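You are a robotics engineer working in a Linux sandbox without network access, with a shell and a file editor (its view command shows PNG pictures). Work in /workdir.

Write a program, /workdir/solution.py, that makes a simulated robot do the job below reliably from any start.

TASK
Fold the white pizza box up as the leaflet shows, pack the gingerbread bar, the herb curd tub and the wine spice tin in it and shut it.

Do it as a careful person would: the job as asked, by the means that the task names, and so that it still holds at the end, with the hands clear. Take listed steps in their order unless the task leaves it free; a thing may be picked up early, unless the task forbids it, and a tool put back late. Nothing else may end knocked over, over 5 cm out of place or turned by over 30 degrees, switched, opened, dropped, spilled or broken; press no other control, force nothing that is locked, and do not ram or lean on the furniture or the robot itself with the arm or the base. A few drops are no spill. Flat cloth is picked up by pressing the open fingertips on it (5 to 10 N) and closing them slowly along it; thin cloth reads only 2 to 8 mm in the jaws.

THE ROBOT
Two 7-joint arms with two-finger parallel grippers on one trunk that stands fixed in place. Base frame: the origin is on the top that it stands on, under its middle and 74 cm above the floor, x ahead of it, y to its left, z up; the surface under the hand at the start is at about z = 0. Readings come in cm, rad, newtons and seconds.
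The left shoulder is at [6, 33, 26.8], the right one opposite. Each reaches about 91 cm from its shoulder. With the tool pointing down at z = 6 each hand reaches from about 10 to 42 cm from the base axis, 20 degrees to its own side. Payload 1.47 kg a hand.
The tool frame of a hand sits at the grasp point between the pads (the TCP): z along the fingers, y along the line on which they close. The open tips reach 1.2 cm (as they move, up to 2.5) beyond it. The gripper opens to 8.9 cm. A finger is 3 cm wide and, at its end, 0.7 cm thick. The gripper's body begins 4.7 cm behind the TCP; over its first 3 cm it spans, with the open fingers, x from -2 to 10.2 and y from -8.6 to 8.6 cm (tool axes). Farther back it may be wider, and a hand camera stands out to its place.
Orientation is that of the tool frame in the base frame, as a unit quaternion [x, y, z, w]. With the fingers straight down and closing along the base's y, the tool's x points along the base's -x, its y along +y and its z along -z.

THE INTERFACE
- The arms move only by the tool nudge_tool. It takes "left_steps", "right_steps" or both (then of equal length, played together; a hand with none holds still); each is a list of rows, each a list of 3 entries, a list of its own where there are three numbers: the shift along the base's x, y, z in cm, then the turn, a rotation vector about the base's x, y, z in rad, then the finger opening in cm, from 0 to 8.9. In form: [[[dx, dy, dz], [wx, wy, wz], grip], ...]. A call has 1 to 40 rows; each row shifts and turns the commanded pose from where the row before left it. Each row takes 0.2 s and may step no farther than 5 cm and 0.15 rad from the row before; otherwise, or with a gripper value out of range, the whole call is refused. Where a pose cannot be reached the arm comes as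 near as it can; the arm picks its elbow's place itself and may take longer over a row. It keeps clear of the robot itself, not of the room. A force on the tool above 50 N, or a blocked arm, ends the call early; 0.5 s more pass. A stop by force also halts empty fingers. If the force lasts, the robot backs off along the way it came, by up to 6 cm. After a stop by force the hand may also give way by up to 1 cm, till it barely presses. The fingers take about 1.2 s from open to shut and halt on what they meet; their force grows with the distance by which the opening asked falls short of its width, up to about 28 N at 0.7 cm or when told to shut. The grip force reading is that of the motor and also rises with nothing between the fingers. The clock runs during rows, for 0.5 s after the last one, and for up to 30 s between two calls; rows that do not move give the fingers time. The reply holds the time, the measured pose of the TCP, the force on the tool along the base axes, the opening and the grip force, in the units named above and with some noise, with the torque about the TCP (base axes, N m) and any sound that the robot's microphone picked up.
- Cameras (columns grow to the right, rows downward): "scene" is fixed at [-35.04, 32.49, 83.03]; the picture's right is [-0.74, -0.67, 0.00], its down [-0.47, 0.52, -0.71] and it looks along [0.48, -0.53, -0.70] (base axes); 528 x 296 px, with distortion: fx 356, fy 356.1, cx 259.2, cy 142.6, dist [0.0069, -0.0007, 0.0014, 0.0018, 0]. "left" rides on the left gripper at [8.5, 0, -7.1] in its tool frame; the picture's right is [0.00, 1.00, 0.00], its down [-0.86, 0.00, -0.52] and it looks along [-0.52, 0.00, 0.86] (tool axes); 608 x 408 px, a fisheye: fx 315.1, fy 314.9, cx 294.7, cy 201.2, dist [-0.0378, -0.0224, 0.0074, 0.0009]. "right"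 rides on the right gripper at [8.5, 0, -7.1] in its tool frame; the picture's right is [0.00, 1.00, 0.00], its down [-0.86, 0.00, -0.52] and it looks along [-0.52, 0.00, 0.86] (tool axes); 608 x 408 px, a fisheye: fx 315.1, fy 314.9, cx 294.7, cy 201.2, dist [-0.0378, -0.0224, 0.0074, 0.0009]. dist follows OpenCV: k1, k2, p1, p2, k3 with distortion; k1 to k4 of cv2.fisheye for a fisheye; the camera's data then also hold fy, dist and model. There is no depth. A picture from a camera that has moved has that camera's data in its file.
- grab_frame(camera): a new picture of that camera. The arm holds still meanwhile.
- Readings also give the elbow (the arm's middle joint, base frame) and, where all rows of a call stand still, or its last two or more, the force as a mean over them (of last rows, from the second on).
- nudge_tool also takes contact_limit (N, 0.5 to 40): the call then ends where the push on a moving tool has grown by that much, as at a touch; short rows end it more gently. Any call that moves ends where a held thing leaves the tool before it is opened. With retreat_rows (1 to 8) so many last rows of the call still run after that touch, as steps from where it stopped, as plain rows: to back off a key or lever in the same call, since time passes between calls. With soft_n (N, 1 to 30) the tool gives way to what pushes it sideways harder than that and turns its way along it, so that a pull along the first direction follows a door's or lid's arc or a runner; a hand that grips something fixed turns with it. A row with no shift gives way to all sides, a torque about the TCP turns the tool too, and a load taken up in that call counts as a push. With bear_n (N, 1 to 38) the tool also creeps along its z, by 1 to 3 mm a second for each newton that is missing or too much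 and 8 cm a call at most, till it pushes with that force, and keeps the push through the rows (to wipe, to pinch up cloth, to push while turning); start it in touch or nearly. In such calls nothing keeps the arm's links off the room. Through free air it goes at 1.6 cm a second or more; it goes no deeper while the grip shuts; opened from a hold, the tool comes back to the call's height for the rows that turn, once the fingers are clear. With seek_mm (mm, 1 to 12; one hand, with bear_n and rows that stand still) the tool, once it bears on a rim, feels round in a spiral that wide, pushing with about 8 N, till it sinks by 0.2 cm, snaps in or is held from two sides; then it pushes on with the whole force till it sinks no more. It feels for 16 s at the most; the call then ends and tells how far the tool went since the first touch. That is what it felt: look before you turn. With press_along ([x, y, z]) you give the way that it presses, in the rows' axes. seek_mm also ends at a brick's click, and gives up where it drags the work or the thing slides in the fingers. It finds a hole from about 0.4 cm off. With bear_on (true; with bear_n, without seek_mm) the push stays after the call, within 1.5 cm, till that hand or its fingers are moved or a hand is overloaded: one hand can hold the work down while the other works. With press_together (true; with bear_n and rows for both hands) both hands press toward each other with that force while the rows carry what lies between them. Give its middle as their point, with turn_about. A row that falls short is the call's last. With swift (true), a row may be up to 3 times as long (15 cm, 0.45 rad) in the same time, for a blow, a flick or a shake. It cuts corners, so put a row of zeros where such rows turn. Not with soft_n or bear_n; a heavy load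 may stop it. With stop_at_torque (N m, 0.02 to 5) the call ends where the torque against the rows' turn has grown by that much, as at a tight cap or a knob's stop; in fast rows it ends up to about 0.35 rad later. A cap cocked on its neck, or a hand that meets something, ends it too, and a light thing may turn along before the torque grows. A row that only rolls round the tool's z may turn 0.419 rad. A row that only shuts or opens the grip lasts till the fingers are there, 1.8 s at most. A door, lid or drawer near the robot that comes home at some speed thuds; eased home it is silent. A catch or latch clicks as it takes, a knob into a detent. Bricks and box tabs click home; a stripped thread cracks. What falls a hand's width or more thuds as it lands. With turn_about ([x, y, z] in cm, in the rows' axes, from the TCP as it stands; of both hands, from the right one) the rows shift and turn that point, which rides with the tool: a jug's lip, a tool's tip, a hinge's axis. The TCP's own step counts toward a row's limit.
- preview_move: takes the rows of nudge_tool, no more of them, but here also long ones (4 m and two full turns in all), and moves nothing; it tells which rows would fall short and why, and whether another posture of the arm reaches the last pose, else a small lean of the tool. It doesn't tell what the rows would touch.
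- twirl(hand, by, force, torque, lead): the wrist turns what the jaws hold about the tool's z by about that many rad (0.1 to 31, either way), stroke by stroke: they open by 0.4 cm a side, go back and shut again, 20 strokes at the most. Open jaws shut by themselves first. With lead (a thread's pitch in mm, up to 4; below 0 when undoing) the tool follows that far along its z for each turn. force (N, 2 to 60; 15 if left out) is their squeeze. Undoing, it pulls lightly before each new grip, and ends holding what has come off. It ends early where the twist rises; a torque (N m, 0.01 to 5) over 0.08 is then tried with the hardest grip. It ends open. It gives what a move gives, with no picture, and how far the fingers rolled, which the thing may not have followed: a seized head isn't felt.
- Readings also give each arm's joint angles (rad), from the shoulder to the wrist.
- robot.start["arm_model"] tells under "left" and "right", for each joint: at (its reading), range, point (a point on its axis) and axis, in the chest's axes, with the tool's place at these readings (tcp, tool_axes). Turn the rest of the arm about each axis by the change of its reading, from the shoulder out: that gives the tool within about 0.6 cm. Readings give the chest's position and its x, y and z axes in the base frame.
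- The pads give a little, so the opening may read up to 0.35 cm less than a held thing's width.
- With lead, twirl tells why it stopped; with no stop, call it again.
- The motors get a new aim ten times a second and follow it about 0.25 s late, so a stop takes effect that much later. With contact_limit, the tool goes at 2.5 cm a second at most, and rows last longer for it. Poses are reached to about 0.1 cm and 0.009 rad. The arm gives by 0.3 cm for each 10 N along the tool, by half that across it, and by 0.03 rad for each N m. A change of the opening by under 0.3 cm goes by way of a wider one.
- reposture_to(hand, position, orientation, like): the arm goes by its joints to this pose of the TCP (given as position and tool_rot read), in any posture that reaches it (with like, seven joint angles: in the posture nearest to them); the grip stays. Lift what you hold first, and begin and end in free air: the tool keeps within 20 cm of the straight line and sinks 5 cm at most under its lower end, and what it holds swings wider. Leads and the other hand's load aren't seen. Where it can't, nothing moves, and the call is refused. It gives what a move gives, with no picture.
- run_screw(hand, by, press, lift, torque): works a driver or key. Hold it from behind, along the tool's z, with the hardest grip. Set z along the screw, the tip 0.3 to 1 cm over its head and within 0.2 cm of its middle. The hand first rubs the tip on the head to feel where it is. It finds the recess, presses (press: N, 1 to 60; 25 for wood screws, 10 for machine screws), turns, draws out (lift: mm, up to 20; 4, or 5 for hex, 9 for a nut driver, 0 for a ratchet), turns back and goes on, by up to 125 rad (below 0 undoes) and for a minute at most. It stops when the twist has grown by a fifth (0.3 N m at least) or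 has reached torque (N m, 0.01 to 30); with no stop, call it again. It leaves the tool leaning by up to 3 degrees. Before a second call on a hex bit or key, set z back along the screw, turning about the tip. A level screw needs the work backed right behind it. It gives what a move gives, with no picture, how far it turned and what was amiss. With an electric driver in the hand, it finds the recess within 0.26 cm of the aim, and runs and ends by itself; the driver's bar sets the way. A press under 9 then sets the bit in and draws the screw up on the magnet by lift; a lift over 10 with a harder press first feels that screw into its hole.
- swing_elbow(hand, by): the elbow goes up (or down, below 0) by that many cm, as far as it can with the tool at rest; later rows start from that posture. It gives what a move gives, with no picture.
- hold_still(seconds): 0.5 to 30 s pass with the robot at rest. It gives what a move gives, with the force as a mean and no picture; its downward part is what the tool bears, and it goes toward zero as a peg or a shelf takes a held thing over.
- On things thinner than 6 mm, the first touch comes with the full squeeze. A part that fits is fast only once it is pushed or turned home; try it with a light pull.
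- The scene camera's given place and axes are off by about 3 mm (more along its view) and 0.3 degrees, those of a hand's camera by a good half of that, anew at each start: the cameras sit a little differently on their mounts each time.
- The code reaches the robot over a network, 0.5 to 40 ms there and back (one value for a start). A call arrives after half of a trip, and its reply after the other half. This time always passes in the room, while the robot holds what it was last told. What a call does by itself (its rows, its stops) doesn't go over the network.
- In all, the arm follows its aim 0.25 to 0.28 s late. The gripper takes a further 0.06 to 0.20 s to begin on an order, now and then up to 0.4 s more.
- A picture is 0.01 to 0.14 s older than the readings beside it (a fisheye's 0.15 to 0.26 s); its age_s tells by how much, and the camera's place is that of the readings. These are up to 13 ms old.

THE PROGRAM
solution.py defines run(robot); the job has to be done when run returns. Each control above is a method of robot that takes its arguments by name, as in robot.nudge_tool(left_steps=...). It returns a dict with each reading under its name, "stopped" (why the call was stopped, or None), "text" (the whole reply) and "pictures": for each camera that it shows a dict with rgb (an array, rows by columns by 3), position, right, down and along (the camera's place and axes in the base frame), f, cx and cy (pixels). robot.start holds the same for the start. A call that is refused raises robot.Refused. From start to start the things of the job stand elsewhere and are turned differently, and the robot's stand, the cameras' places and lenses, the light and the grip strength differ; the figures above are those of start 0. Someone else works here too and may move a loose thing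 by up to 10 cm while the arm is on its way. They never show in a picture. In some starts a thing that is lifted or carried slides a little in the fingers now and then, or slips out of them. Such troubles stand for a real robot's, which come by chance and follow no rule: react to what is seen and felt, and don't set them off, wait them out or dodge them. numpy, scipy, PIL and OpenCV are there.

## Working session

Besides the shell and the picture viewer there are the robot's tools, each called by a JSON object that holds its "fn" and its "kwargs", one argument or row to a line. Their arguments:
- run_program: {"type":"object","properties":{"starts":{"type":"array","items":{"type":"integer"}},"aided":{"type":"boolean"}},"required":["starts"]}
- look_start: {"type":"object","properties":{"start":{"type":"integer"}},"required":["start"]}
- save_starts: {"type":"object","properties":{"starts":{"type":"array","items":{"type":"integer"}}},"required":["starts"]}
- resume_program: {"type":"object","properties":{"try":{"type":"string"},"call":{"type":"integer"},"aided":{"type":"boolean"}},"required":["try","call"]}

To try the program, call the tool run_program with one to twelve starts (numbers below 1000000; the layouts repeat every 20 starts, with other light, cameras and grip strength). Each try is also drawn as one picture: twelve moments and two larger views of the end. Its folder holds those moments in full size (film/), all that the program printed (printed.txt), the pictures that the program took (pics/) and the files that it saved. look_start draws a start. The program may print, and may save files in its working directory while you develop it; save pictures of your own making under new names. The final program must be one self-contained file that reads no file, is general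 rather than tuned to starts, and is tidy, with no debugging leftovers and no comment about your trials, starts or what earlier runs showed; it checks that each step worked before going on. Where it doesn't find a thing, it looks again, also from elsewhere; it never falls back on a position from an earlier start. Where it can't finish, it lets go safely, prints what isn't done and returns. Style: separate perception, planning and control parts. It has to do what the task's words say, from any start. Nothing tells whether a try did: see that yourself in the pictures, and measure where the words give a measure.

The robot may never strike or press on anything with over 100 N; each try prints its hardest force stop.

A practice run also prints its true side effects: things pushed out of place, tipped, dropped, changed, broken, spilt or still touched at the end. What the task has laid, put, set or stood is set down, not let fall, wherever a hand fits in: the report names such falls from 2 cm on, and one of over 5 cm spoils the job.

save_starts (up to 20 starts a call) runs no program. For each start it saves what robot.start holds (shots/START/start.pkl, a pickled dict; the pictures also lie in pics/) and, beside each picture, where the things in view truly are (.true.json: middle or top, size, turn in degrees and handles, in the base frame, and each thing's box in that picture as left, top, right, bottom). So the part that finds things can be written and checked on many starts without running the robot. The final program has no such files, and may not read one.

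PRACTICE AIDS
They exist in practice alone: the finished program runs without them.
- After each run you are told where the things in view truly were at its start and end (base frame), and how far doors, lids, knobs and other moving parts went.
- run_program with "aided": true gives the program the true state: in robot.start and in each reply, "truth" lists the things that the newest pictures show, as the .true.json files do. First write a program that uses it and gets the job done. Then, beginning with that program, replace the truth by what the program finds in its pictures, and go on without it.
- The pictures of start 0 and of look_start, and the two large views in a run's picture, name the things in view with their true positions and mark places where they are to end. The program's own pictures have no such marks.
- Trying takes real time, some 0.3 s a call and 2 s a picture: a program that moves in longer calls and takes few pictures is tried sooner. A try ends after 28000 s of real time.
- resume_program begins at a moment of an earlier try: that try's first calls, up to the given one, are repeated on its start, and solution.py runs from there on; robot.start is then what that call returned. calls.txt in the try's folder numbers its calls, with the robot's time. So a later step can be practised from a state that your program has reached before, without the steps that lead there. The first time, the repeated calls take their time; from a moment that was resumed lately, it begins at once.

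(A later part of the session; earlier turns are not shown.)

```bash
cd /workdir; mkdir -p dev; cat > dev/base0.py <<'E'
import numpy as np, cv2, pickle, json
from scipy.spatial.transform import Rotation as Rot, Slerp
def tool(z, x):
    z=np.array(z,float); z/=np.linalg.norm(z); x=np.array(x,float); x-=z*(x@z); x/=np.linalg.norm(x)
    return Rot.from_matrix(np.column_stack([x,np.cross(z,x),z]))
class Bot:
    def __init__(s,robot):
        s.r=robot; s.last=robot.start
        s.grip={h:min(8.9,robot.start[h+'_width']) for h in('left','right')}
    def pose(s,h): return np.array(s.last[h+'_position']),Rot.from_quat(s.last[h+'_tool_rot'])
    def rows(s,h,p,R=None,g=None,step=4.0,ang=0.13,n=None):
        p0,R0=s.pose(h); R=R0 if R is None else R; g=s.grip[h] if g is None else g
        d=np.array(p)-p0; w=(R*R0.inv()).as_rotvec()
        n=n or int(max(1,np.ceil(np.linalg.norm(d)/step),np.ceil(np.linalg.norm(w)/ang)))
        s.grip[h]=g
        return [[list(d/n),list(w/n),g]]*n
    def go(s,h,p,R=None,g=None,step=4.0,ang=0.13,**kw):
        rows=s.rows(h,p,R,g,step,ang)
        for i in range(0,len(rows),40):
            s.last=s.r.nudge_tool(**{h+'_steps':rows[i:i+40]},**kw)
        print(h,'->',np.round(p,1),'at',s.last[h+'_position'],s.last['stopped'],s.last[h+'_ft_force'], list(s.last['pictures']))
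        return s.last
E
cat dev/base0.py - > solution.py <<'E'
def run(robot):
    b=Bot(robot)
    T={t['name']:t for t in robot.start['truth']}
    print(robot.start['text'])
    c=np.array(T['white pizza box']['centre']); L=np.array(T['leaflet']['centre'])
    a=np.radians(31.1)
    down=tool([-np.sin(a),0,-np.cos(a)],[-1,0,0])
    cam=np.array([8.5,0,-7.1])
    b.go('right',[35,-40,32])
    for P in ([c[0],c[1]-8,38],[c[0],c[1]+6,22],[c[0],c[1]-8,22]):
        r=b.go('left',np.array(P)-down.apply(cam),down)
        print(r['text'])
        robot.grab_frame(camera='left')
    a=np.radians(-15)
    R=tool([-np.sin(a),0,-np.cos(a)],[-1,0,0])
    for P in ([24,L[1],36],[31,L[1]+10,36],[27,L[1]+10,27],):
        r=b.go('left',np.array(P)-R.apply(cam),R)
        robot.grab_frame(camera='left')
    b.go('left',[30,30,30],tool([0,0,-1],[-1,0,0]))
    for P in ([27,L[1]-20,38],[31,L[1]-10,36],[27,L[1]-10,27],):
        r=b.go('right',np.array(P)-R.apply(cam),R)
        robot.grab_frame(camera='right')
    for P in ([c[0],c[1]-22,22],):
        r=b.go('right',np.array(P)-down.apply(cam),down)
        robot.grab_frame(camera='right')
E
```

```text
(no output)
```

{"fn": "run_program", "kwargs": {
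  "starts": [6],
  "aided": true
}}

```text
start 6: the program ran to its end; ended at 18 s after 22 calls; force stops 0; side effects: none; picture: runs/002_start6/film.png
truly, at the start (base frame, cm): white pizza box middle [21.2, 4.0, 0.2], turned -175.0 degrees; gingerbread bar middle [21.7, -33.9, 1.0], turned -2.0 degrees; white pizza box inside top [21.2, 3.8, 0.3], turned -175.0 degrees; herb curd tub middle [23.3, 29.7, 1.3], turned 98.0 degrees; wine spice tin middle [29.3, 38.3, 1.1], turned -86.0 degrees; leaflet middle [49.1, -4.3, 13.3], turned -91.0 degrees; white pizza box left back ear middle [32.7, -6.0, 0.2], turned to 0.0 degrees (shut 90.0, open 0.0); white pizza box left side middle [31.7, 4.9, 0.2], turned to 0.0 degrees (shut 90.0, open 0.0); white pizza box left lid wing middle [32.7, -17.0, 0.2], turned to 0.0 degrees (shut 90.0, open 0.0); white pizza box back wall middle [22.2, -7.1, 0.2], turned to -0.0 degrees (shut 90.0, open 0.0); white pizza box left front ear middle [30.7, 16.1, 0.2], turned to -0.0 degrees (shut 90.0, open 0.0); white pizza box lid middle [23.2, -17.6, 0.2], turned to 0.0 degrees (shut 90.0, open 0.0); white pizza box front wall middle [20.2, 15.0, 0.2], turned to -0.0 degrees (shut 90.0, open 0.0); white pizza box right back ear middle [11.7, -8.0, 0.2], turned to 0.0 degrees (shut 90.0, open 0.0); white pizza box wall top middle [19.9, 17.7, 0.2], turned to -0.0 degrees (shut 90.0, open 0.0); white pizza box lid flap middle [24.1, -27.6, 0.2], turned to 0.0 degrees (shut 90.0, open 0.0)
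truly, at the end (base frame, cm): white pizza box middle [21.2, 4.0, 0.2], turned -175.0 degrees; gingerbread bar middle [21.7, -33.9, 1.0], turned -2.0 degrees; white pizza box inside top [21.2, 3.8, 0.3], turned -175.0 degrees; herb curd tub middle [23.3, 29.7, 1.3], turned 98.0 degrees; wine spice tin middle [29.3, 38.3, 1.1], turned -86.0 degrees; white pizza box lid middle [23.2, -17.6, 0.2], turned to 0.0 degrees (shut 90.0, open 0.0); white pizza box left lid wing middle [32.7, -17.0, 0.2], turned to 0.0 degrees (shut 90.0, open 0.0); white pizza box lid flap middle [24.1, -27.6, 0.2], turned to 0.0 degrees (shut 90.0, open 0.0); white pizza box right lid wing middle [13.7, -18.7, 0.2], turned to 0.0 degrees (shut 90.0, open 0.0); white pizza box back wall middle [22.2, -7.1, 0.2], turned to -0.0 degrees (shut 90.0, open 0.0); white pizza box left back ear middle [32.7, -6.0, 0.2], turned to 0.0 degrees (shut 90.0, open 0.0); white pizza box right back ear middle [11.7, -8.0, 0.2], turned to 0.0 degrees (shut 90.0, open 0.0); leaflet middle [49.1, -4.3, 13.3], turned -91.0 degrees; white pizza box left side middle [31.7, 4.9, 0.2], turned to 0.0 degrees (shut 90.0, open 0.0); white pizza box right side middle [10.7, 3.0, 0.2], turned to 0.0 degrees (shut 90.0, open 0.0); white pizza box left front ear middle [30.7, 16.1, 0.2], turned to -0.0 degrees (shut 90.0, open 0.0)
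truly, parts that move: white pizza box left back ear turns from 90 (shut) to 0 (open) degrees: 0 at the start, 0 to 0 on the way, 0 at the end; white pizza box left side turns from 90 (shut) to 0 (open) degrees: 0 at the start, 0 to 0 on the way, 0 at the end; white pizza box left lid wing turns from 90 (shut) to 0 (open) degrees: 0 at the start, 0 to 0 on the way, 0 at the end; white pizza box back wall turns from 90 (shut) to 0 (open) degrees: -0 at the start, -0 to -0 on the way, -0 at the end; white pizza box left front ear turns from 90 (shut) to 0 (open) degrees: -0 at the start, -0 to -0 on the way, -0 at the end; white pizza box lid turns from 90 (shut) to 0 (open) degrees: 0 at the start, 0 to 0 on the way, 0 at the end; white pizza box front wall turns from 90 (shut) to 0 (open) degrees: -0 at the start, -0 to -0 on the way, -0 at the end; white pizza box right back ear turns from 90 (shut) to 0 (open) degrees: 0 at the start, 0 to 0 on the way, 0 at the end
22.99] None [0.6, -0.2, -0.8] []
time_s: 7.5
left_position: [25.33, 1.32, 22.99]
left_tool_rot: [0.0, 0.965, -0.002, -0.262]
left_ft_force: [0.6, -0.2, -0.8]
left_torque: [0.01, -0.01, 0.01]
left_width: 8.87
left_grasp_force: 0.0
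left_joint angles: [-1.307, -1.614, 0.979, 1.927, 1.253, 2.66, 2.906]
left_elbow: [2.59, 3.77, 28.61]
left hand out of reach, approached as far as the arm can: row 2 (row 2: the arm would meet the robot's body; short by 2.3 cm and 0.0 rad)
right_position: [35.24, -39.92, 31.99]
right_tool_rot: [0.0, 1.0, 0.0, 0.0]
right_ft_force: [1.0, 0.4, -0.4]
right_torque: [0.03, -0.03, 0.02]
right_width: 8.89
right_grasp_force: 0.1
right_joint angles: [0.557, -0.754, -0.539, 2.306, -0.36, 1.517, -2.978]
right_elbow: [-6.8, -44.44, 51.27]
left joints allow a turn about the tool's z of: [0.349, 0.0]
chest position: [-0.01, -0.01, 26.8]
chest axes: [[1.0, 0.0, 0.0], [0.0, 1.0, 0.0], [0.0, 0.0, 1.0]]
left -> [24.8 -4.  11.5] at [25.34, 1.3, 23.03] None [-1.1, -0.3, 0.8] []
time_s: 8.2
left_position: [25.34, 1.3, 23.03]
left_tool_rot: [0.0, 0.965, -0.001, -0.261]
left_ft_force: [-1.1, -0.3, 0.8]
left_torque: [0.01, 0.0, -0.01]
left_width: 8.87
left_grasp_force: 0.1
left_joint angles: [-1.307, -1.613, 0.979, 1.923, 1.251, 2.66, 2.906]
left_elbow: [2.59, 3.77, 28.61]
left hand out of reach, approached as far as the arm can: row 1 (row 1: the arm would meet the robot's body; short by 3.2 cm and 0.0 rad)
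right_position: [35.24, -39.92, 31.99]
right_tool_rot: [0.0, 1.0, 0.0, 0.0]
right_ft_force: [0.2, 1.3, -0.2]
right_torque: [-0.01, 0.01, 0.0]
right_width: 8.89
right_grasp_force: 0.0
right_joint angles: [0.557, -0.754, -0.539, 2.306, -0.36, 1.517, -2.978]
right_elbow: [-6.8, -44.44, 51.27]
left joints allow a turn about the tool's z of: [0.349, 0.0]
chest position: [-0.01, -0.01, 26.8]
chest axes: [[1.0, 0.0, 0.0], [0.0, 1.0, 0.0], [0.0, 0.0, 1.0]]
left -> [34.  -4.3 31.3] at [25.44, 1.21, 23.15] None [0.2, 0.4, -0.5] []
left -> [41.   5.7 31.3] at [32.03, 3.17, 26.41] None [0.7, -0.3, -0.9] []
left -> [37.   5.7 22.3] at [32.02, 3.16, 26.37] None [-0.5, 0.2, -0.4] []
left -> [30 30 30] at [32.02, 3.16, 26.38] None [-0.7, 0.6, 0.0] []
right -> [ 37.  -24.3  33.3] at [36.85, -24.29, 33.3] None [-0.1, -0.1, 0.7] []
right -> [ 41.  -14.3  31.3] at [41.08, -14.29, 31.39] None [-0.3, -0.3, 0.0] []
right -> [ 37.  -14.3  22.3] at [36.95, -14.36, 22.51] None [0.2, -0.9, -0.2] []
right -> [ 24.8 -18.   11.5] at [24.98, -18.13, 11.39] None [-0.5, 0.3, 0.3] []
```

```bash
cd /workdir; ls -R runs/002_start6; cat runs/002_start6/calls.txt | cut -c1-200; head -60 runs/002_start6/printed.txt
```

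```text
runs/002_start6:
calls.txt
film
film.png
pics
printed.txt
solution.py

runs/002_start6/film:
00_0s.png
01_0s.png
02_7s.png
03_7s.png
04_7s.png
05_12s.png
06_12s.png
07_18s.png
08_18s.png
09_18s.png
10_18s.png
11_18s.png

runs/002_start6/pics:
000_left.json
000_left.png
000_right.json
000_right.png
000_scene.json
000_scene.png
004_left.json
004_left.png
006_left.json
006_left.png
008_left.json
008_left.png
010_left.json
010_left.png
012_left.json
012_left.png
014_left.json
014_left.png
018_right.json
018_right.png
020_right.json
020_right.png
022_right.json
022_right.png
025_right.json
025_right.png
1 3.3 s nudge_tool
2 6.6 s nudge_tool
3 6.6 s grab_frame
4 7.5 s nudge_tool
5 7.5 s grab_frame
6 8.2 s nudge_tool
7 8.2 s grab_frame
8 9.0 s nudge_tool
9 9.0 s grab_frame
10 10.3 s nudge_tool
11 10.3 s grab_frame
12 11.0 s nudge_tool
13 11.0 s grab_frame
14 11.7 s nudge_tool
15 13.8 s nudge_tool
16 13.8 s grab_frame
17 14.9 s nudge_tool
18 14.9 s grab_frame
19 16.1 s nudge_tool
20 16.1 s grab_frame
21 18.1 s nudge_tool
22 18.1 s grab_frame
time_s: 0.0
left_position: [46.07, 44.55, 23.3]
left_tool_rot: [0.0, 1.0, 0.0, 0.0]
left_ft_force: [0.6, 0.0, -0.3]
left_torque: [0.02, 0.02, 0.0]
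left_width: 8.87
left_grasp_force: 0.0
left_joint angles: [-1.491, -0.414, 1.082, 2.199, 0.394, 1.175, 2.538]
left_elbow: [9.94, 23.09, 54.42]
right_position: [39.03, -3.21, 30.59]
right_tool_rot: [0.0, 1.0, 0.0, 0.0]
right_ft_force: [0.3, 0.3, 0.2]
right_torque: [0.01, 0.01, 0.0]
right_width: 8.89
right_grasp_force: 0.0
right_joint angles: [0.667, -0.117, 0.063, 1.946, 0.007, 1.312, -2.414]
right_elbow: [7.22, -31.83, 56.37]
chest position: [-0.01, -0.01, 26.8]
chest axes: [[1.0, 0.0, 0.0], [0.0, 1.0, 0.0], [0.0, 0.0, 1.0]]
right -> [ 35 -40  32] at [35.25, -39.93, 32.01] None [-0.2, -0.3, -0.6] []
left -> [24.8 -4.  27.5] at [25.52, -2.16, 27.36] None [-0.4, 0.0, -1.1] []
time_s: 6.6
left_position: [25.52, -2.16, 27.36]
left_tool_rot: [0.001, 0.967, 0.003, -0.256]
left_ft_force: [-0.4, 0.0, -1.1]
left_torque: [0.01, 0.03, -0.01]
left_width: 8.87
left_grasp_force: 0.1
left_joint angles: [-1.349, -1.511, 0.934, 1.747, 1.318, 2.7, 3.061]
left_elbow: [3.6, 3.56, 31.52]
left hand out of reach, approached as far as the arm can: row 14 (row 14: the arm would meet the robot's body; short by 2.0 cm and 0.017 rad)
right_position: [35.24, -39.92, 31.99]
right_tool_rot: [0.0, 1.0, 0.0, 0.0]
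right_ft_force: [0.8, -0.8, -0.2]
right_torque: [-0.05, 0.0, -0.01]
right_width: 8.89
right_grasp_force: 0.2
right_joint angles: [0.557, -0.754, -0.539, 2.306, -0.36, 1.517, -2.978]
right_elbow: [-6.8, -44.44, 51.27]
left joints allow a turn about the tool's z of: [6.283, 0.0]
chest position: [-0.01, -0.01, 26.8]
chest axes: [[1.0, -0.0001, 0.0], [0.0001, 1.0, 0.0], [0.0, 0.0, 1.0]]
left -> [24.8 10.  11.5] at [25.33, 1.32, 22.99] None [0.6, -0.2, -0.8] []
time_s: 7.5
left_position: [25.33, 1.32, 22.99]
left_tool_rot: [0.0, 0.965, -0.002, -0.262]
left_ft_force: [0.6, -0.2, -0.8]
left_torque: [0.01, -0.01, 0.01]
left_width: 8.87
left_grasp_force: 0.0
left_joint angles: [-1.307, -1.614, 0.979, 1.927, 1.253, 2.66, 2.906]
left_elbow: [2.59, 3.77, 28.61]
left hand out of reach, approached as far as the arm can: row 2 (row 2: the arm would meet the robot's body; short by 2.3 cm and 0.0 rad)
right_position: [35.24, -39.92, 31.99]
right_tool_rot: [0.0, 1.0, 0.0, 0.0]
right_ft_force: [1.0, 0.4, -0.4]
right_torque: [0.03, -0.03, 0.02]
right_width: 8.89
right_grasp_force: 0.1
right_joint angles: [0.557, -0.754, -0.539, 2.306, -0.36, 1.517, -2.978]
```

View /workdir/runs/002_start6/film.png

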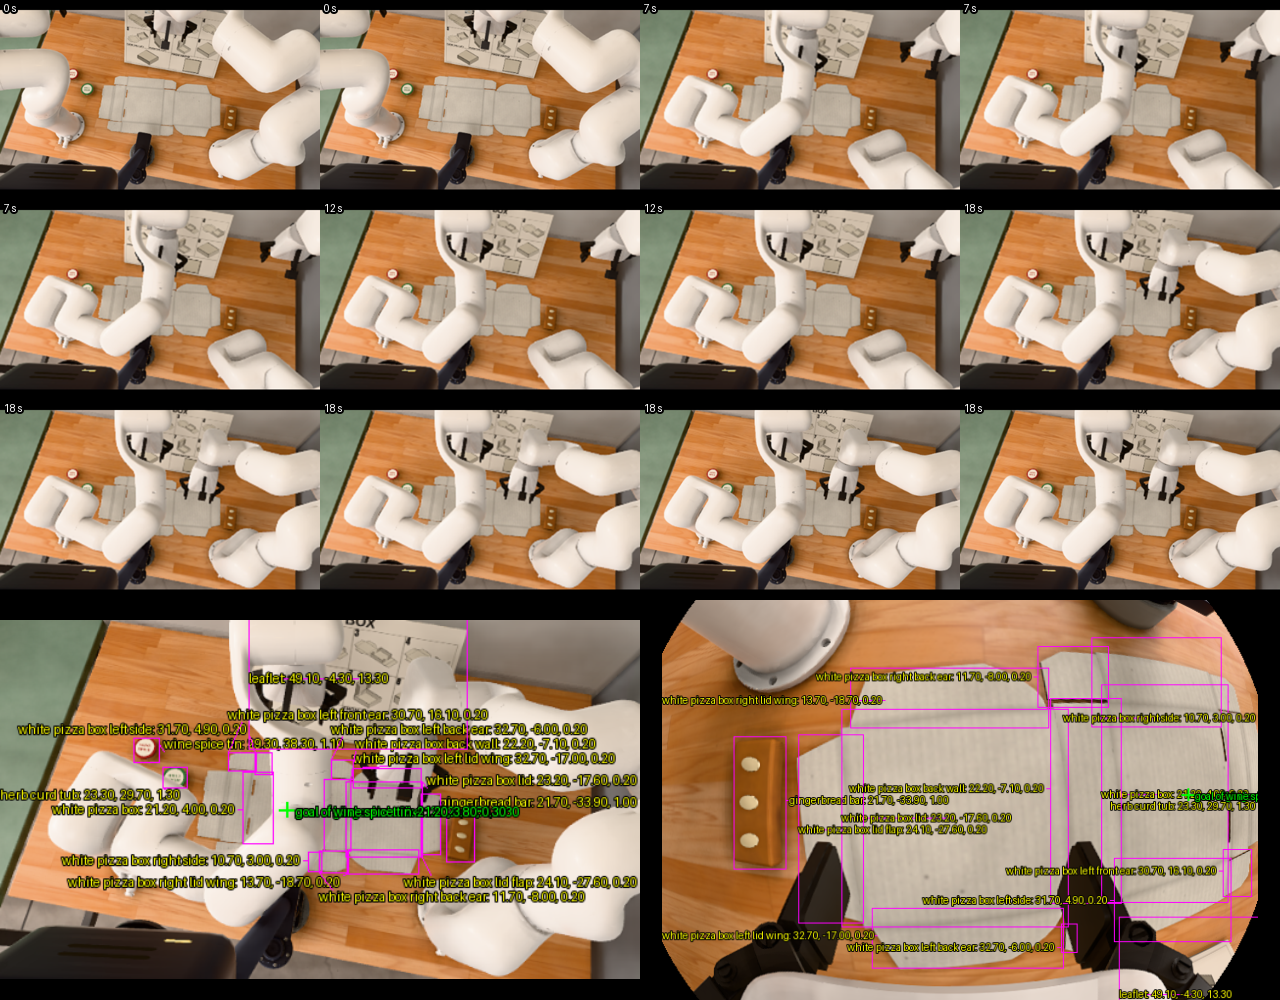

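```bash
cd /workdir; python3 - <<'E'
import cv2,numpy as np
p='runs/002_start6/pics/'
a=[cv2.rotate(cv2.imread(p+n+'.png'),cv2.ROTATE_180) for n in ('010_left','012_left','020_right','022_right')]
im=np.vstack([np.hstack(a[:2]),np.hstack(a[2:])])
cv2.imwrite('tmp/a.png',cv2.resize(im,None,fx=1.5,fy=1.5,interpolation=cv2.INTER_CUBIC))
a=[cv2.imread(p+n+'.png') for n in ('004_left','006_left','025_right','018_right')]
im=np.vstack([np.hstack(a[:2]),np.hstack(a[2:])])
cv2.imwrite('tmp/b.png',cv2.resize(im,None,fx=1.5,fy=1.5,interpolation=cv2.INTER_CUBIC))
E
```

```text
(no output)
```

View /workdir/tmp/a.png

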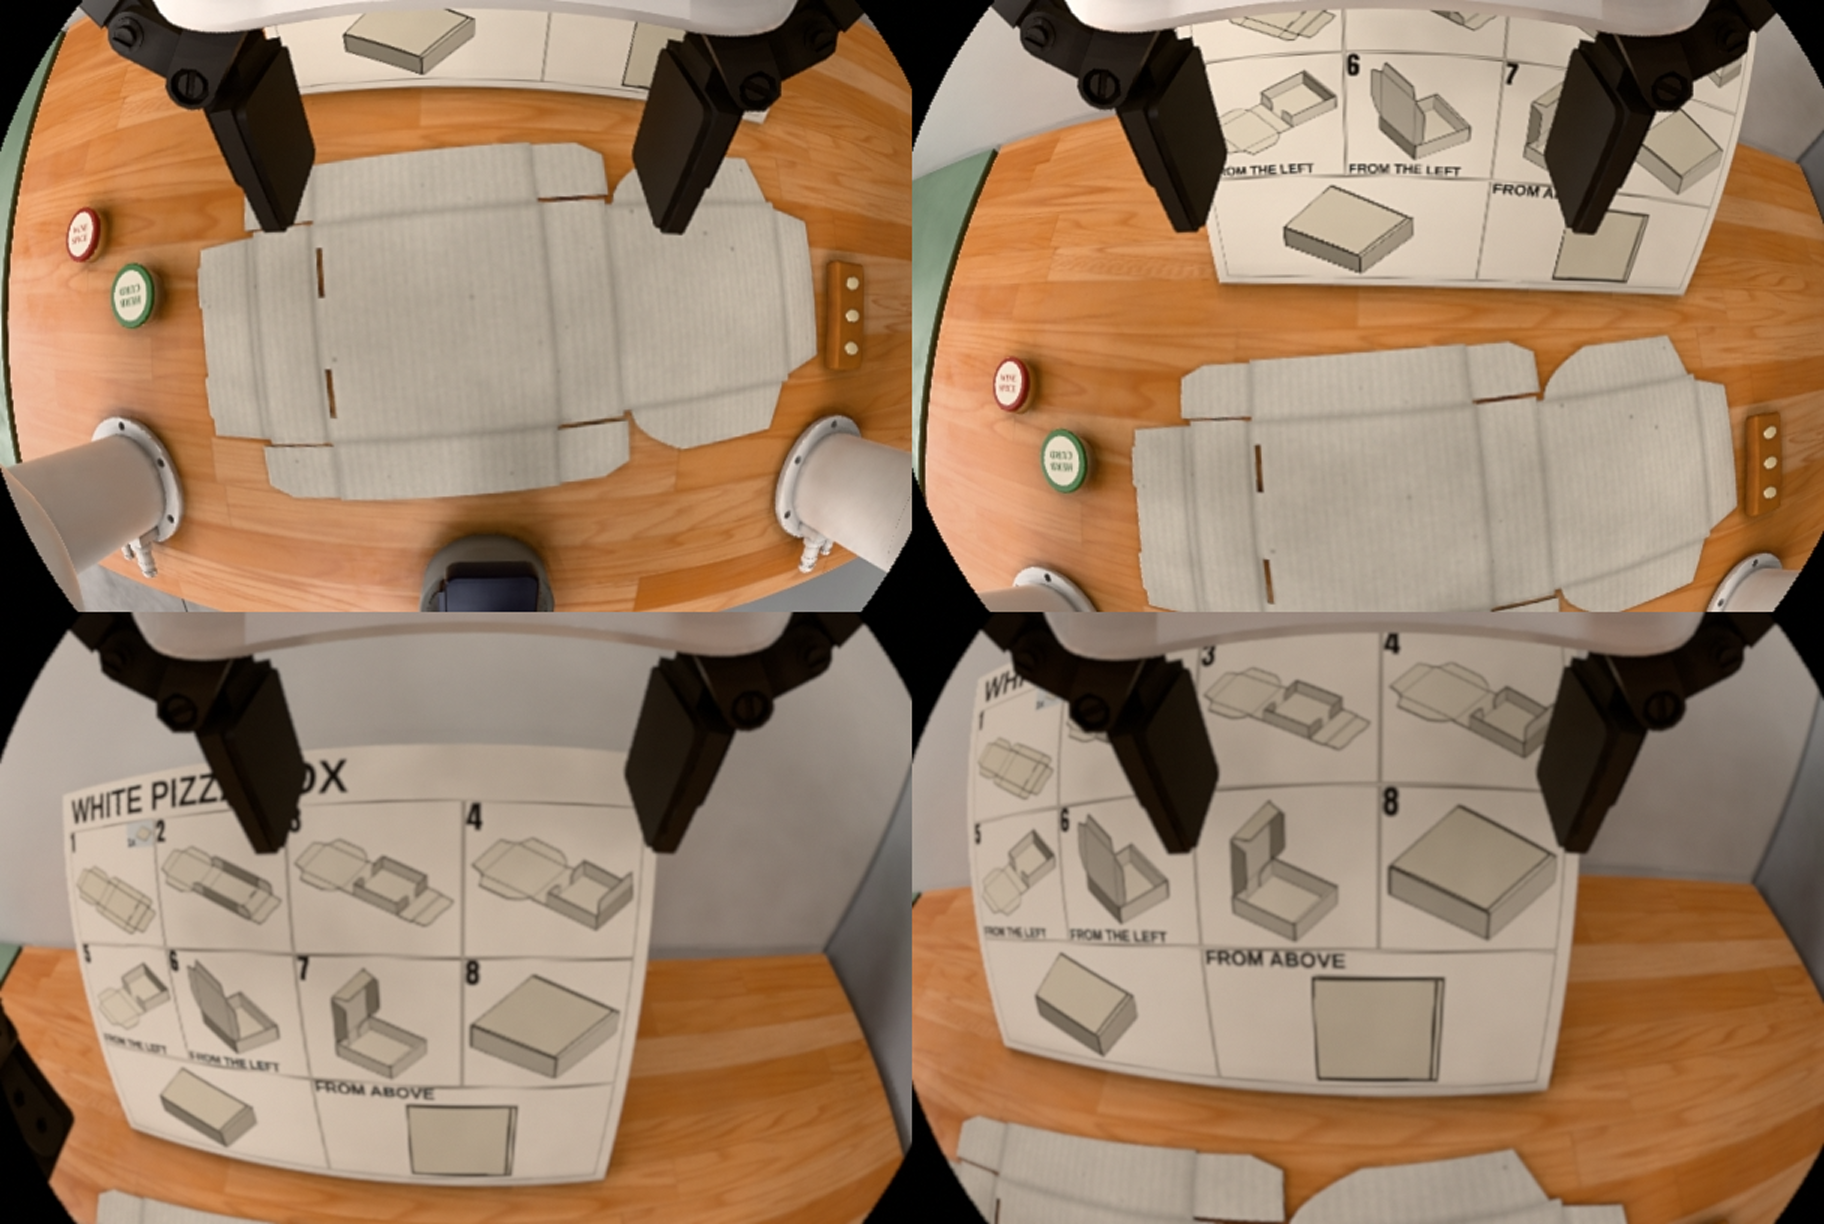

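View /workdir/tmp/b.png

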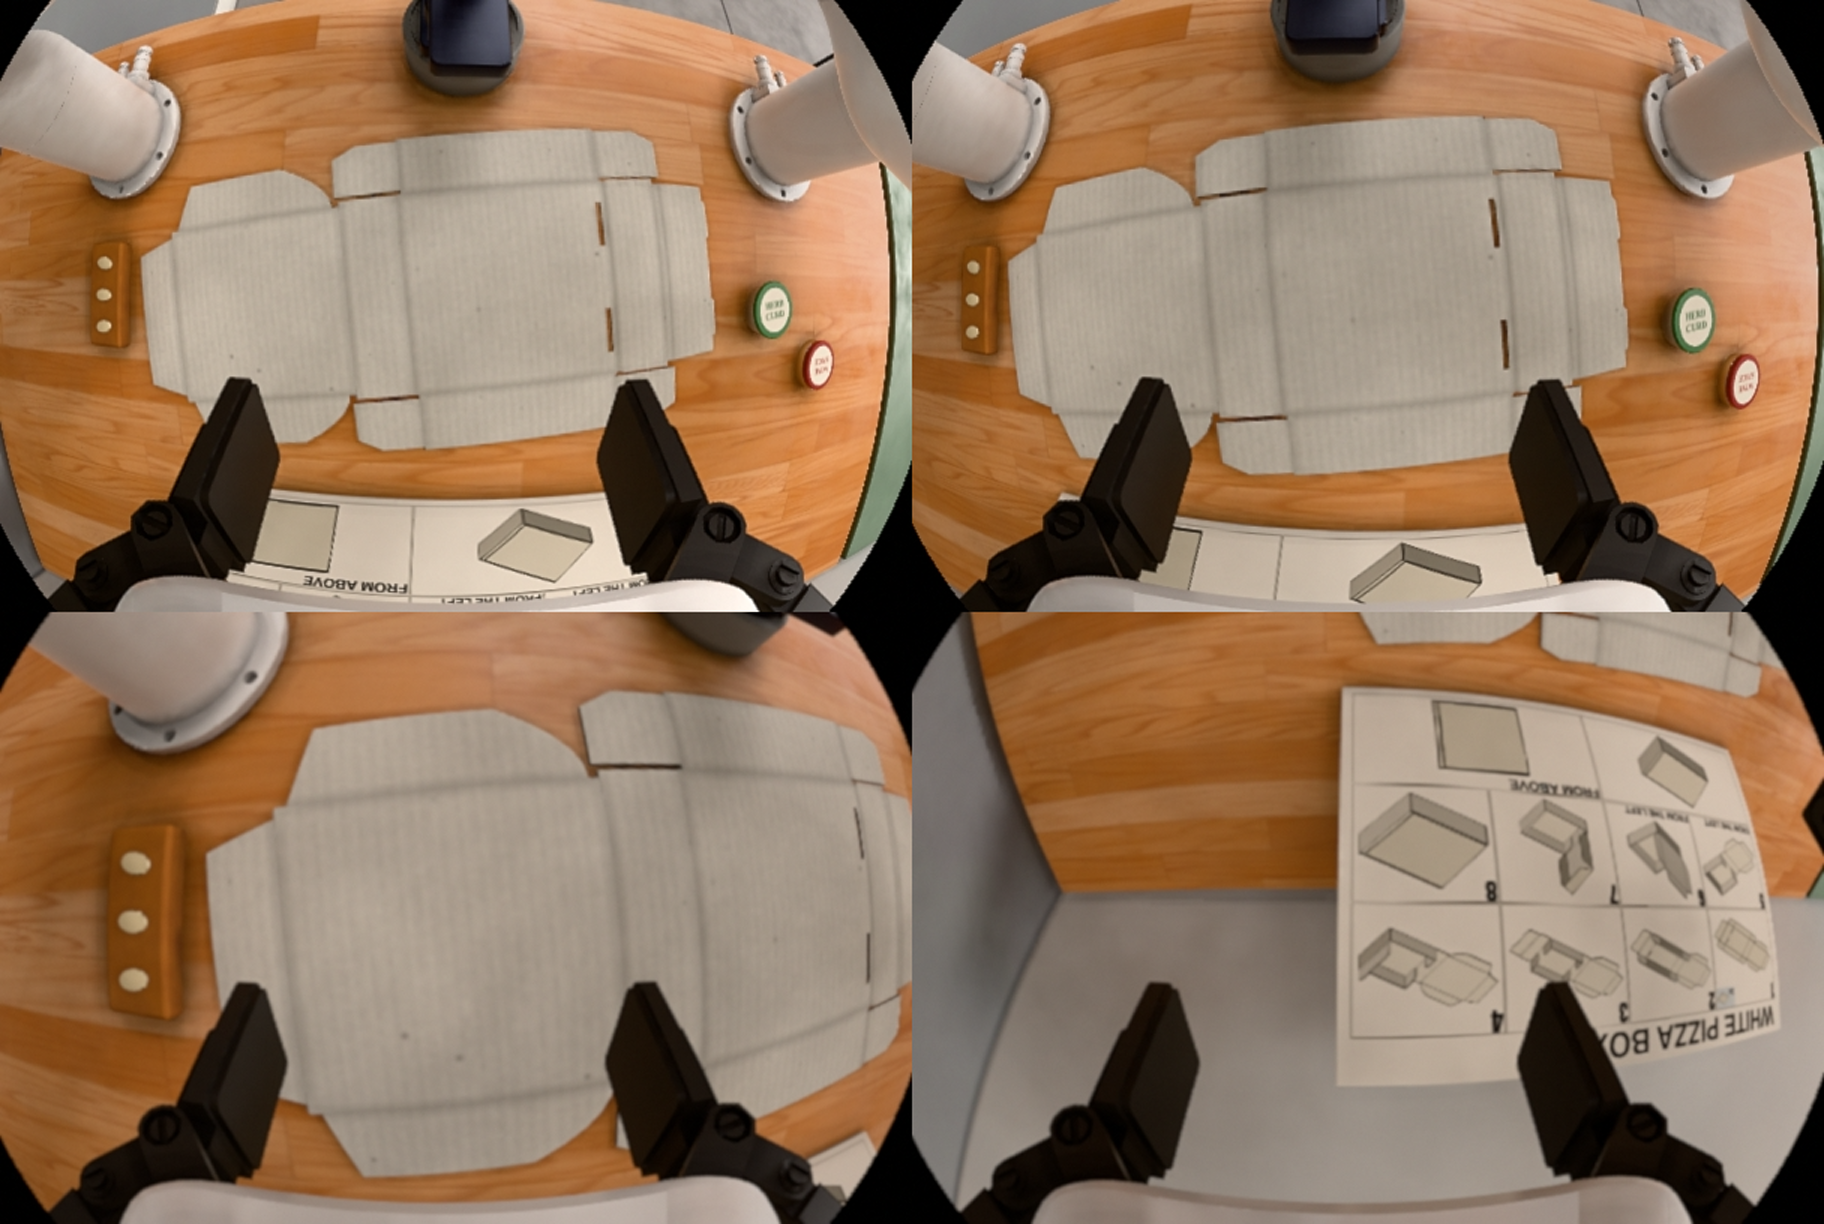

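```bash
cd /workdir; cat > dev/viz.py <<'E'
import cv2,numpy as np,json
def load(path):
    d=json.load(open(path+'.json')); d['rgb']=cv2.imread(path+'.png')[...,::-1].copy(); return d
def project(c,P):
    P=np.asarray(P,float); d=P-np.array(c['position'])
    x=d@np.array(c['right']); y=d@np.array(c['down']); z=d@np.array(c['along'])
    k=c['dist']
    if c['model']=='fisheye':
        r=np.hypot(x,y)+1e-9; th=np.arctan2(r,z); t2=th*th
        s=th*(1+t2*(k[0]+t2*(k[1]+t2*(k[2]+t2*k[3]))))/r
        u,v=x*s,y*s
    else:
        u,v=x/z,y/z; r2=u*u+v*v; s=1+r2*(k[0]+r2*(k[1]+r2*k[4]))
        u,v=u*s+2*k[2]*u*v+k[3]*(r2+2*u*u), v*s+k[2]*(r2+2*v*v)+2*k[3]*u*v
    return np.stack([c['f']*u+c['cx'],c['fy']*v+c['cy']],-1)
def rect(c,o,ex,ey,xr,yr,ppc):
    X,Y=np.meshgrid(np.arange(xr[0],xr[1],1/ppc),np.arange(yr[0],yr[1],1/ppc))
    uv=project(c,np.array(o)+X[...,None]*np.array(ex)+Y[...,None]*np.array(ey)).astype(np.float32)
    return cv2.remap(c['rgb'],uv[...,0],uv[...,1],cv2.INTER_CUBIC)
E
python3 - <<'E'
import sys; sys.path.insert(0,'dev')
from viz import *
a=np.radians(-175); ex=np.array([np.cos(a),np.sin(a),0]); ey=np.array([-np.sin(a),np.cos(a),0])
c=load('runs/002_start6/pics/006_left')
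ppc=30
im=rect(c,[21.2,4.0,0.3],ey,ex,(-22,37),(-15,15),ppc)[...,::-1].copy()
for v in range(-20,37,5):
    cv2.line(im,((v+22)*ppc,0),((v+22)*ppc,12),(255,0,0),1); cv2.putText(im,str(v),((v+22)*ppc,28),0,.5,(255,0,0),1)
for v in range(-10,15,5):
    cv2.line(im,(0,(v+15)*ppc),(12,(v+15)*ppc),(255,0,0),1); cv2.putText(im,str(v),(14,(v+15)*ppc),0,.5,(255,0,0),1)
cv2.imwrite('tmp/a.png',im)
a=cv2.rotate(cv2.imread('runs/002_start6/pics/022_right.png'),cv2.ROTATE_180)[:320,30:450]
cv2.imwrite('tmp/b.png',cv2.resize(a,None,fx=3.5,fy=3.5,interpolation=cv2.INTER_CUBIC))
E
```

```text
(no output)
```

View /workdir/tmp/a.png

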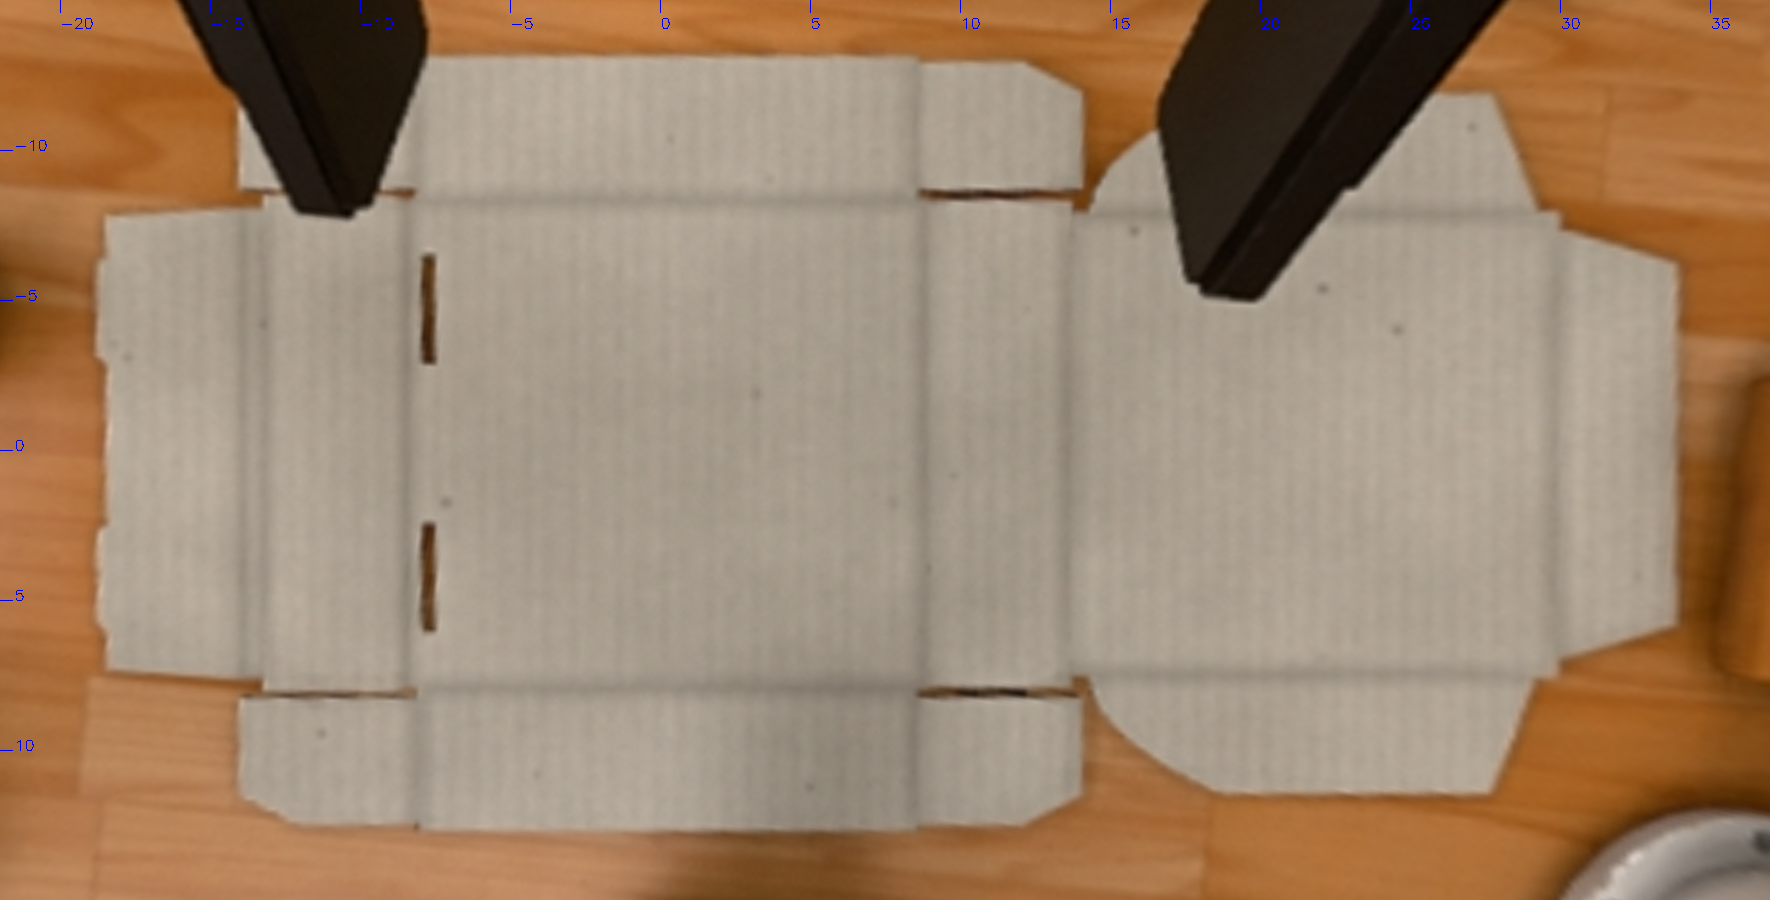

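View /workdir/tmp/b.png

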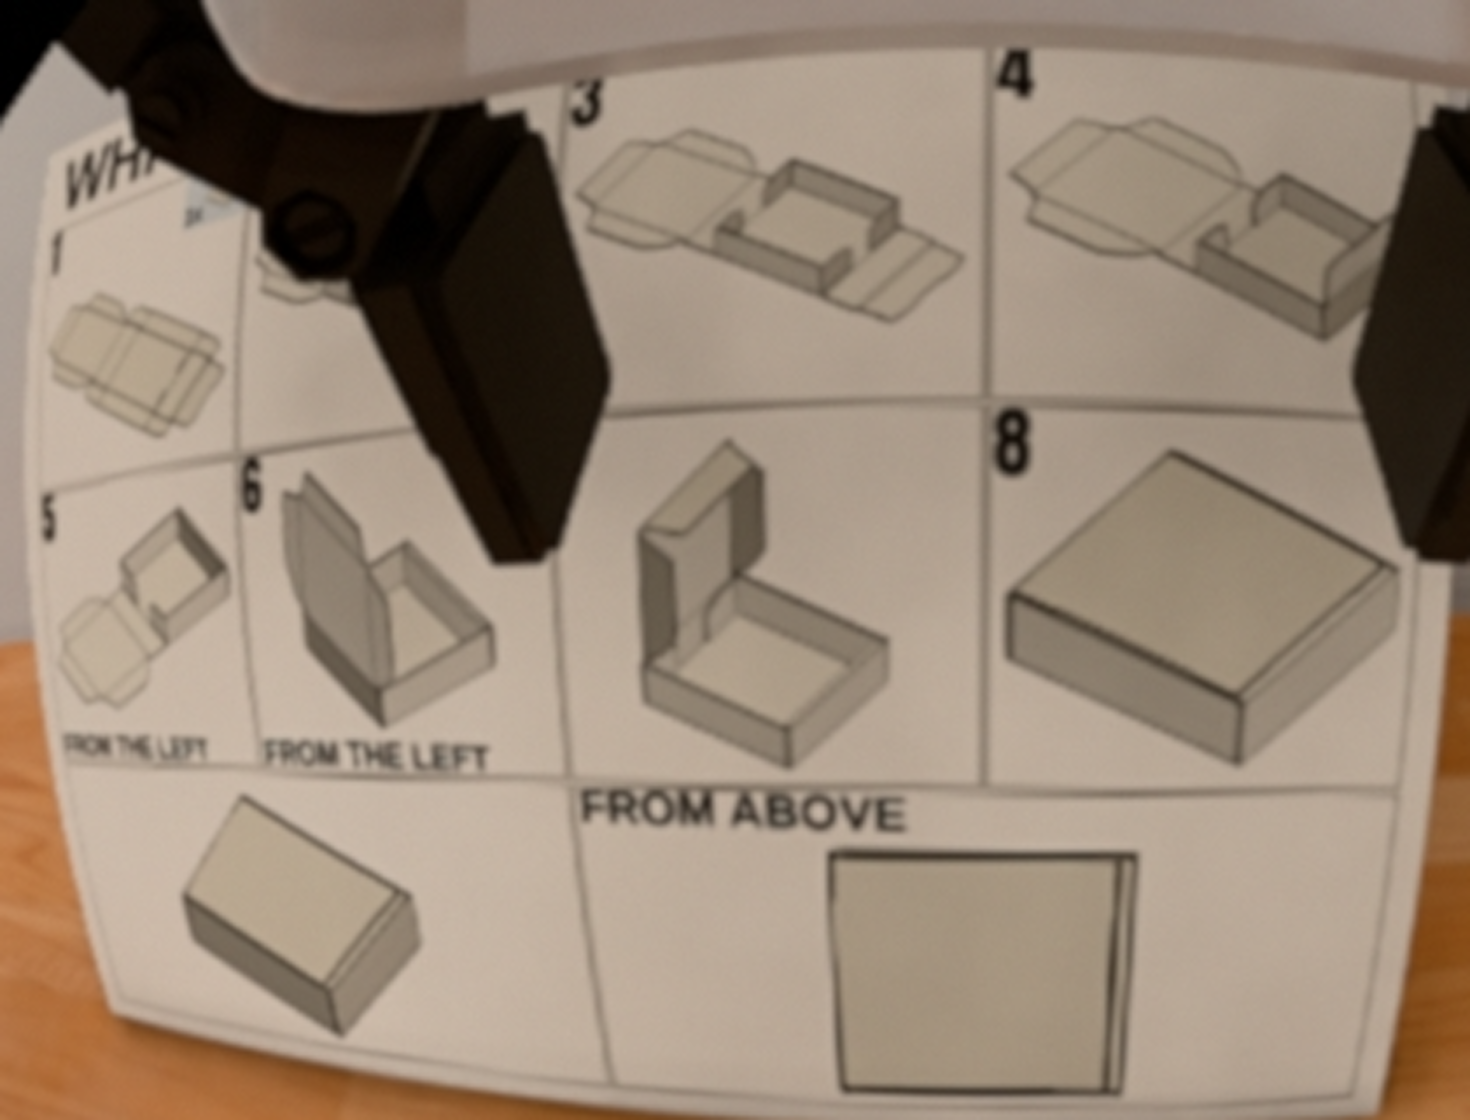

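```bash
cd /workdir; pip list 2>/dev/null | head -30; cat > dev/lib.py <<'E'
import numpy as np, cv2, pickle, json, time
from scipy.spatial.transform import Rotation as Rot, Slerp
np.set_printoptions(precision=2,suppress=True,linewidth=200)
rad=np.radians; deg=np.degrees
HANDS=('left','right')
def V(*a): return np.array(a,float)
def unit(a): a=np.asarray(a,float); return a/np.linalg.norm(a)
def tool(z, x):
    z=unit(z); x=np.array(x,float); x=unit(x-z*(x@z))
    return Rot.from_matrix(np.column_stack([x,np.cross(z,x),z]))
def rv(axis,a): return Rot.from_rotvec(unit(axis)*rad(a))
def rodr(a,t):
    K=np.array([[0,-a[2],a[1]],[a[2],0,-a[0]],[-a[1],a[0],0]])
    return np.eye(3)+np.sin(t)*K+(1-np.cos(t))*K@K
class Arm:
    def __init__(s,m,chest):
        s.at=np.array(m['at']); s.rng=np.array(m['range']); s.pt=np.array(m['point'])+chest
        s.ax=np.array([unit(a) for a in m['axis']]); s.tcp=np.array(m['tcp'])+chest; s.R0=Rot.from_matrix(np.array(m['tool_axes']).T).as_matrix()
    def fk(s,q):
        R=np.eye(3); t=np.zeros(3); P=[];A=[]
        for i in range(7):
            P.append(R@s.pt[i]+t); A.append(R@s.ax[i])
            Q=rodr(s.ax[i],q[i]-s.at[i]); t=t+R@(s.pt[i]-Q@s.pt[i]); R=R@Q
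        return R@s.tcp+t,R@s.R0,np.array(P),np.array(A)
    def ik(s,p,R,q,ref=None,it=60):
        q=np.array(q,float); Rm=R.as_matrix()
        for k in range(it):
            t,M,P,A=s.fk(q)
            e=np.r_[(p-t)/30,Rot.from_matrix(Rm@M.T).as_rotvec()]
            J=np.vstack([np.cross(A,t-P).T/30,A.T])
            Ji=J.T@np.linalg.inv(J@J.T+1e-4*np.eye(6))
            dq=Ji@e
            if ref is not None and k<it-8:
                g=np.zeros(7); g[2]=-q[2]*.6; g[4]=-q[4]*.1
                dq+=(np.eye(7)-Ji@J)@g
            dq*=min(1,.4/np.abs(dq).max()) if np.abs(dq).max()>0 else 1
            q=np.clip(q+dq,s.rng[:,0]+.03,s.rng[:,1]-.03)
            if ref is None and np.abs(e).max()<1e-4: break
        return q,np.abs(e).max()
    def natural(s,p,R):
        w=p-24*R.apply([0,0,1])-s.pt[0]; az=np.arctan2(w[1],w[0]); x=R.apply([1,0,0])
        j7=(np.arctan2(x[1],x[0])-az+np.pi)%(2*np.pi)-np.pi
        best=None
        for d in (0,2*np.pi*-np.sign(j7)):
            q0=V(az*s.ax[0][2],0,0,1.0,0,1.0,np.clip((j7+d)*s.s7,-3,3))
            q,e=s.ik(p,R,q0,ref=1)
            c=e*100+abs(q[2])
            if best is None or c<best[0]: best=(c,q,e)
            if e<1e-3 and abs(q[2])<.2: break
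        return best[1:]
class Bot:
    def __init__(s,robot):
        s.r=robot; s.last=robot.start; s.T={}; s.n=0
        s.grip={h:min(8.9,max(0,robot.start[h+'_width'])) for h in HANDS}
        am=robot.start.get('arm_model') or ARM_MODEL
        s.arm={h:Arm(am[h],V(0,0,26.8)) for h in HANDS}
        for a in s.arm.values():
            a.s7=np.sign(a.fk(V(0,0,0,1,0,1,0))[3][6][2])
        s.cmd={h:s.pose(h) for h in HANDS}
        s.note(robot.start)
    def note(s,r):
        s.n+=1
        if 'left_position' in r: s.last=r
        if 'truth' in r:
            s.fresh=[]
            for t in r['truth']:
                n=t['name'].replace('white pizza box ','').replace('white pizza box','box'); s.T[n]=t; s.fresh.append(n)
        return r
    def pose(s,h): return np.array(s.last[h+'_position']),Rot.from_quat(s.last[h+'_tool_rot'])
    def force(s,h): return np.array(s.last[h+'_ft_force'])
    def extra(s):
        return [l for l in s.last['text'].split('\n') if not any(l.startswith(k) for k in('time_s','left_','right_','chest')) and 'joints allow' not in l]
    def angles(s):
        ab=lambda n:''.join(w[0] for w in n.split()).upper()+('d' if n=='lid' else '')
        return ' '.join(f"{ab(n)}={s.T[n]['now']:.0f}" for n in sorted(s.fresh) if 'now' in s.T[n])+' box %s %s t%s'%(s.T['box']['centre'],s.T['box']['yaw'],s.T['box']['tilt'])
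    def path(s,h,wps,step=3.0,ang=0.12):
        p0,R0=s.cmd[h]; g0=s.grip[h]; rows=[]
        for w in wps:
            p,R,g=(list(w)+[None]*2)[:3]; R=R0 if R is None else R; g=g0 if g is None else g
            p=p0 if p is None else np.array(p,float)
            d=p-p0; v=(R*R0.inv()).as_rotvec()
            n=int(max(1,np.ceil(np.linalg.norm(d)/step),np.ceil(np.linalg.norm(v)/ang)))
            rows+=[[list(d/n),list(v/n),float(g)]]*n
            p0,R0,g0=p,R,g
        return rows,(p0,R0),g0
    def move(s,step=3.0,ang=0.12,tag='',quiet=False,**kw):
        P={h:s.path(h,kw.pop(h),step,ang) for h in HANDS if h in kw}
        n=max(len(v[0]) for v in P.values())
        rows={h:v[0]+[[[0,0,0],[0,0,0],float(v[2])]]*(n-len(v[0])) for h,v in P.items()}
        bad=False
        for i in range(0,n,40):
            s.note(s.r.nudge_tool(**{h+'_steps':r[i:i+40] for h,r in rows.items()},**kw))
            bad=bool(s.last['stopped']) or 'out of reach' in s.last['text']
            if bad: break
        for h,v in P.items():
            s.grip[h]=v[2]
            s.cmd[h]=s.pose(h) if (bad or 'bear_n' in kw or 'soft_n' in kw or MEASURED) else v[1]
            if not quiet: print(f'#{s.n-1} {tag} {h[0]} err',s.pose(h)[0]-v[1][0],'z %.2f'%s.pose(h)[0][2],'F',s.force(h),'w',s.last[h+'_width'],s.last['stopped'] or '',s.extra() or '')
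        return s.last
    def repost(s,h,p,R):
        q,e=s.arm[h].natural(np.array(p,float),R)
        s.note(s.r.reposture_to(hand=h,position=list(map(float,p)),orientation=list(R.as_quat()),like=list(q)))
        s.cmd[h]=s.pose(h)
        print(f'#{s.n-1} repost',h,'q',q,'e %.3f'%e,'got',np.array(s.last[h+'_joint angles']),'err',s.pose(h)[0]-p,s.extra() or '')
    def look(s,c):
        r=s.note(s.r.grab_frame(camera=c)); return r['pictures'][c]
    def boxframe(s):
        b=s.T['box']; yaw=b['yaw']
        for n in s.fresh:
            if n in('front wall',): a=s.T[n]['axis']; yaw=deg(np.arctan2(-a[1],-a[0]))
        s.B=rv([0,0,1],yaw); s.o=V(b['centre'][0],b['centre'][1],0)
    def W(s,*p): return s.o+s.B.apply(V(*p) if len(p)==3 else np.array(p[0],float))
MEASURED=False
E
python3 - <<'E' >> dev/lib.py
import pickle
print('ARM_MODEL=',pickle.load(open('/workdir/shots/0/start.pkl','rb'))['arm_model'])
E
cat dev/lib.py - > solution.py <<'E'
def run(robot):
    b=Bot(robot); b.boxframe()
    print(b.angles())
    Rr=b.B*tool([0,0,-1],[0,1,0])
    b.repost('right',b.W(0,3,15),b.B*tool([0,0,-1],[1,0,0]))
    Rl=b.B*tool([0,0,-1],[0,1,0])
    b.repost('left',b.W(0,-22,15),Rl)
    b.look('left')
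    b.move(right=[(b.W(0,3,15),None,0)]*8)
    b.look('left')
    b.move(right=[(b.W(0,3,4),None,0)])
    b.move(right=[(None,None,0)]*2)
    b.move(right=[(b.W(0,3,1),None,0)],contact_limit=3,step=.2)
    b.move(right=[(None,None,0)]*3)
    b.move(right=[(None,None,0)]*3)
    for k in range(4):
        b.move(right=[(b.cmd['right'][0]-V(0,0,.1),None,0)]+[(None,)]*2)
    b.move(right=[(None,None,0)]*3)
    b.move(right=[(None,None,0)]*3)
    print(b.last['text'],b.last.keys())
    b.move(left=[(b.W(0,-14,7),b.B*tool([0,1,-1],[0,1,1]))])
    b.look('left')
    b.move(right=[(b.cmd['right'][0]+V(0,0,5),None,0)])
    b.look('left')
    b.move(right=[(None,Rr,0)])
    b.look('left')
    b.move(right=[(None,b.B*tool([0,0,-1],[1,0,0]),0)])
    for g in (2,4,6,8.9):
        b.move(right=[(b.W(0,3,4),None,g)]*6)
        b.move(right=[(b.W(0,3,0),None,g)],contact_limit=3,step=.2)
        b.move(right=[(None,)]*3)
        b.move(right=[(b.W(0,3,4),None,g)])
    print(b.angles())
E
```

```text
(no output)
```

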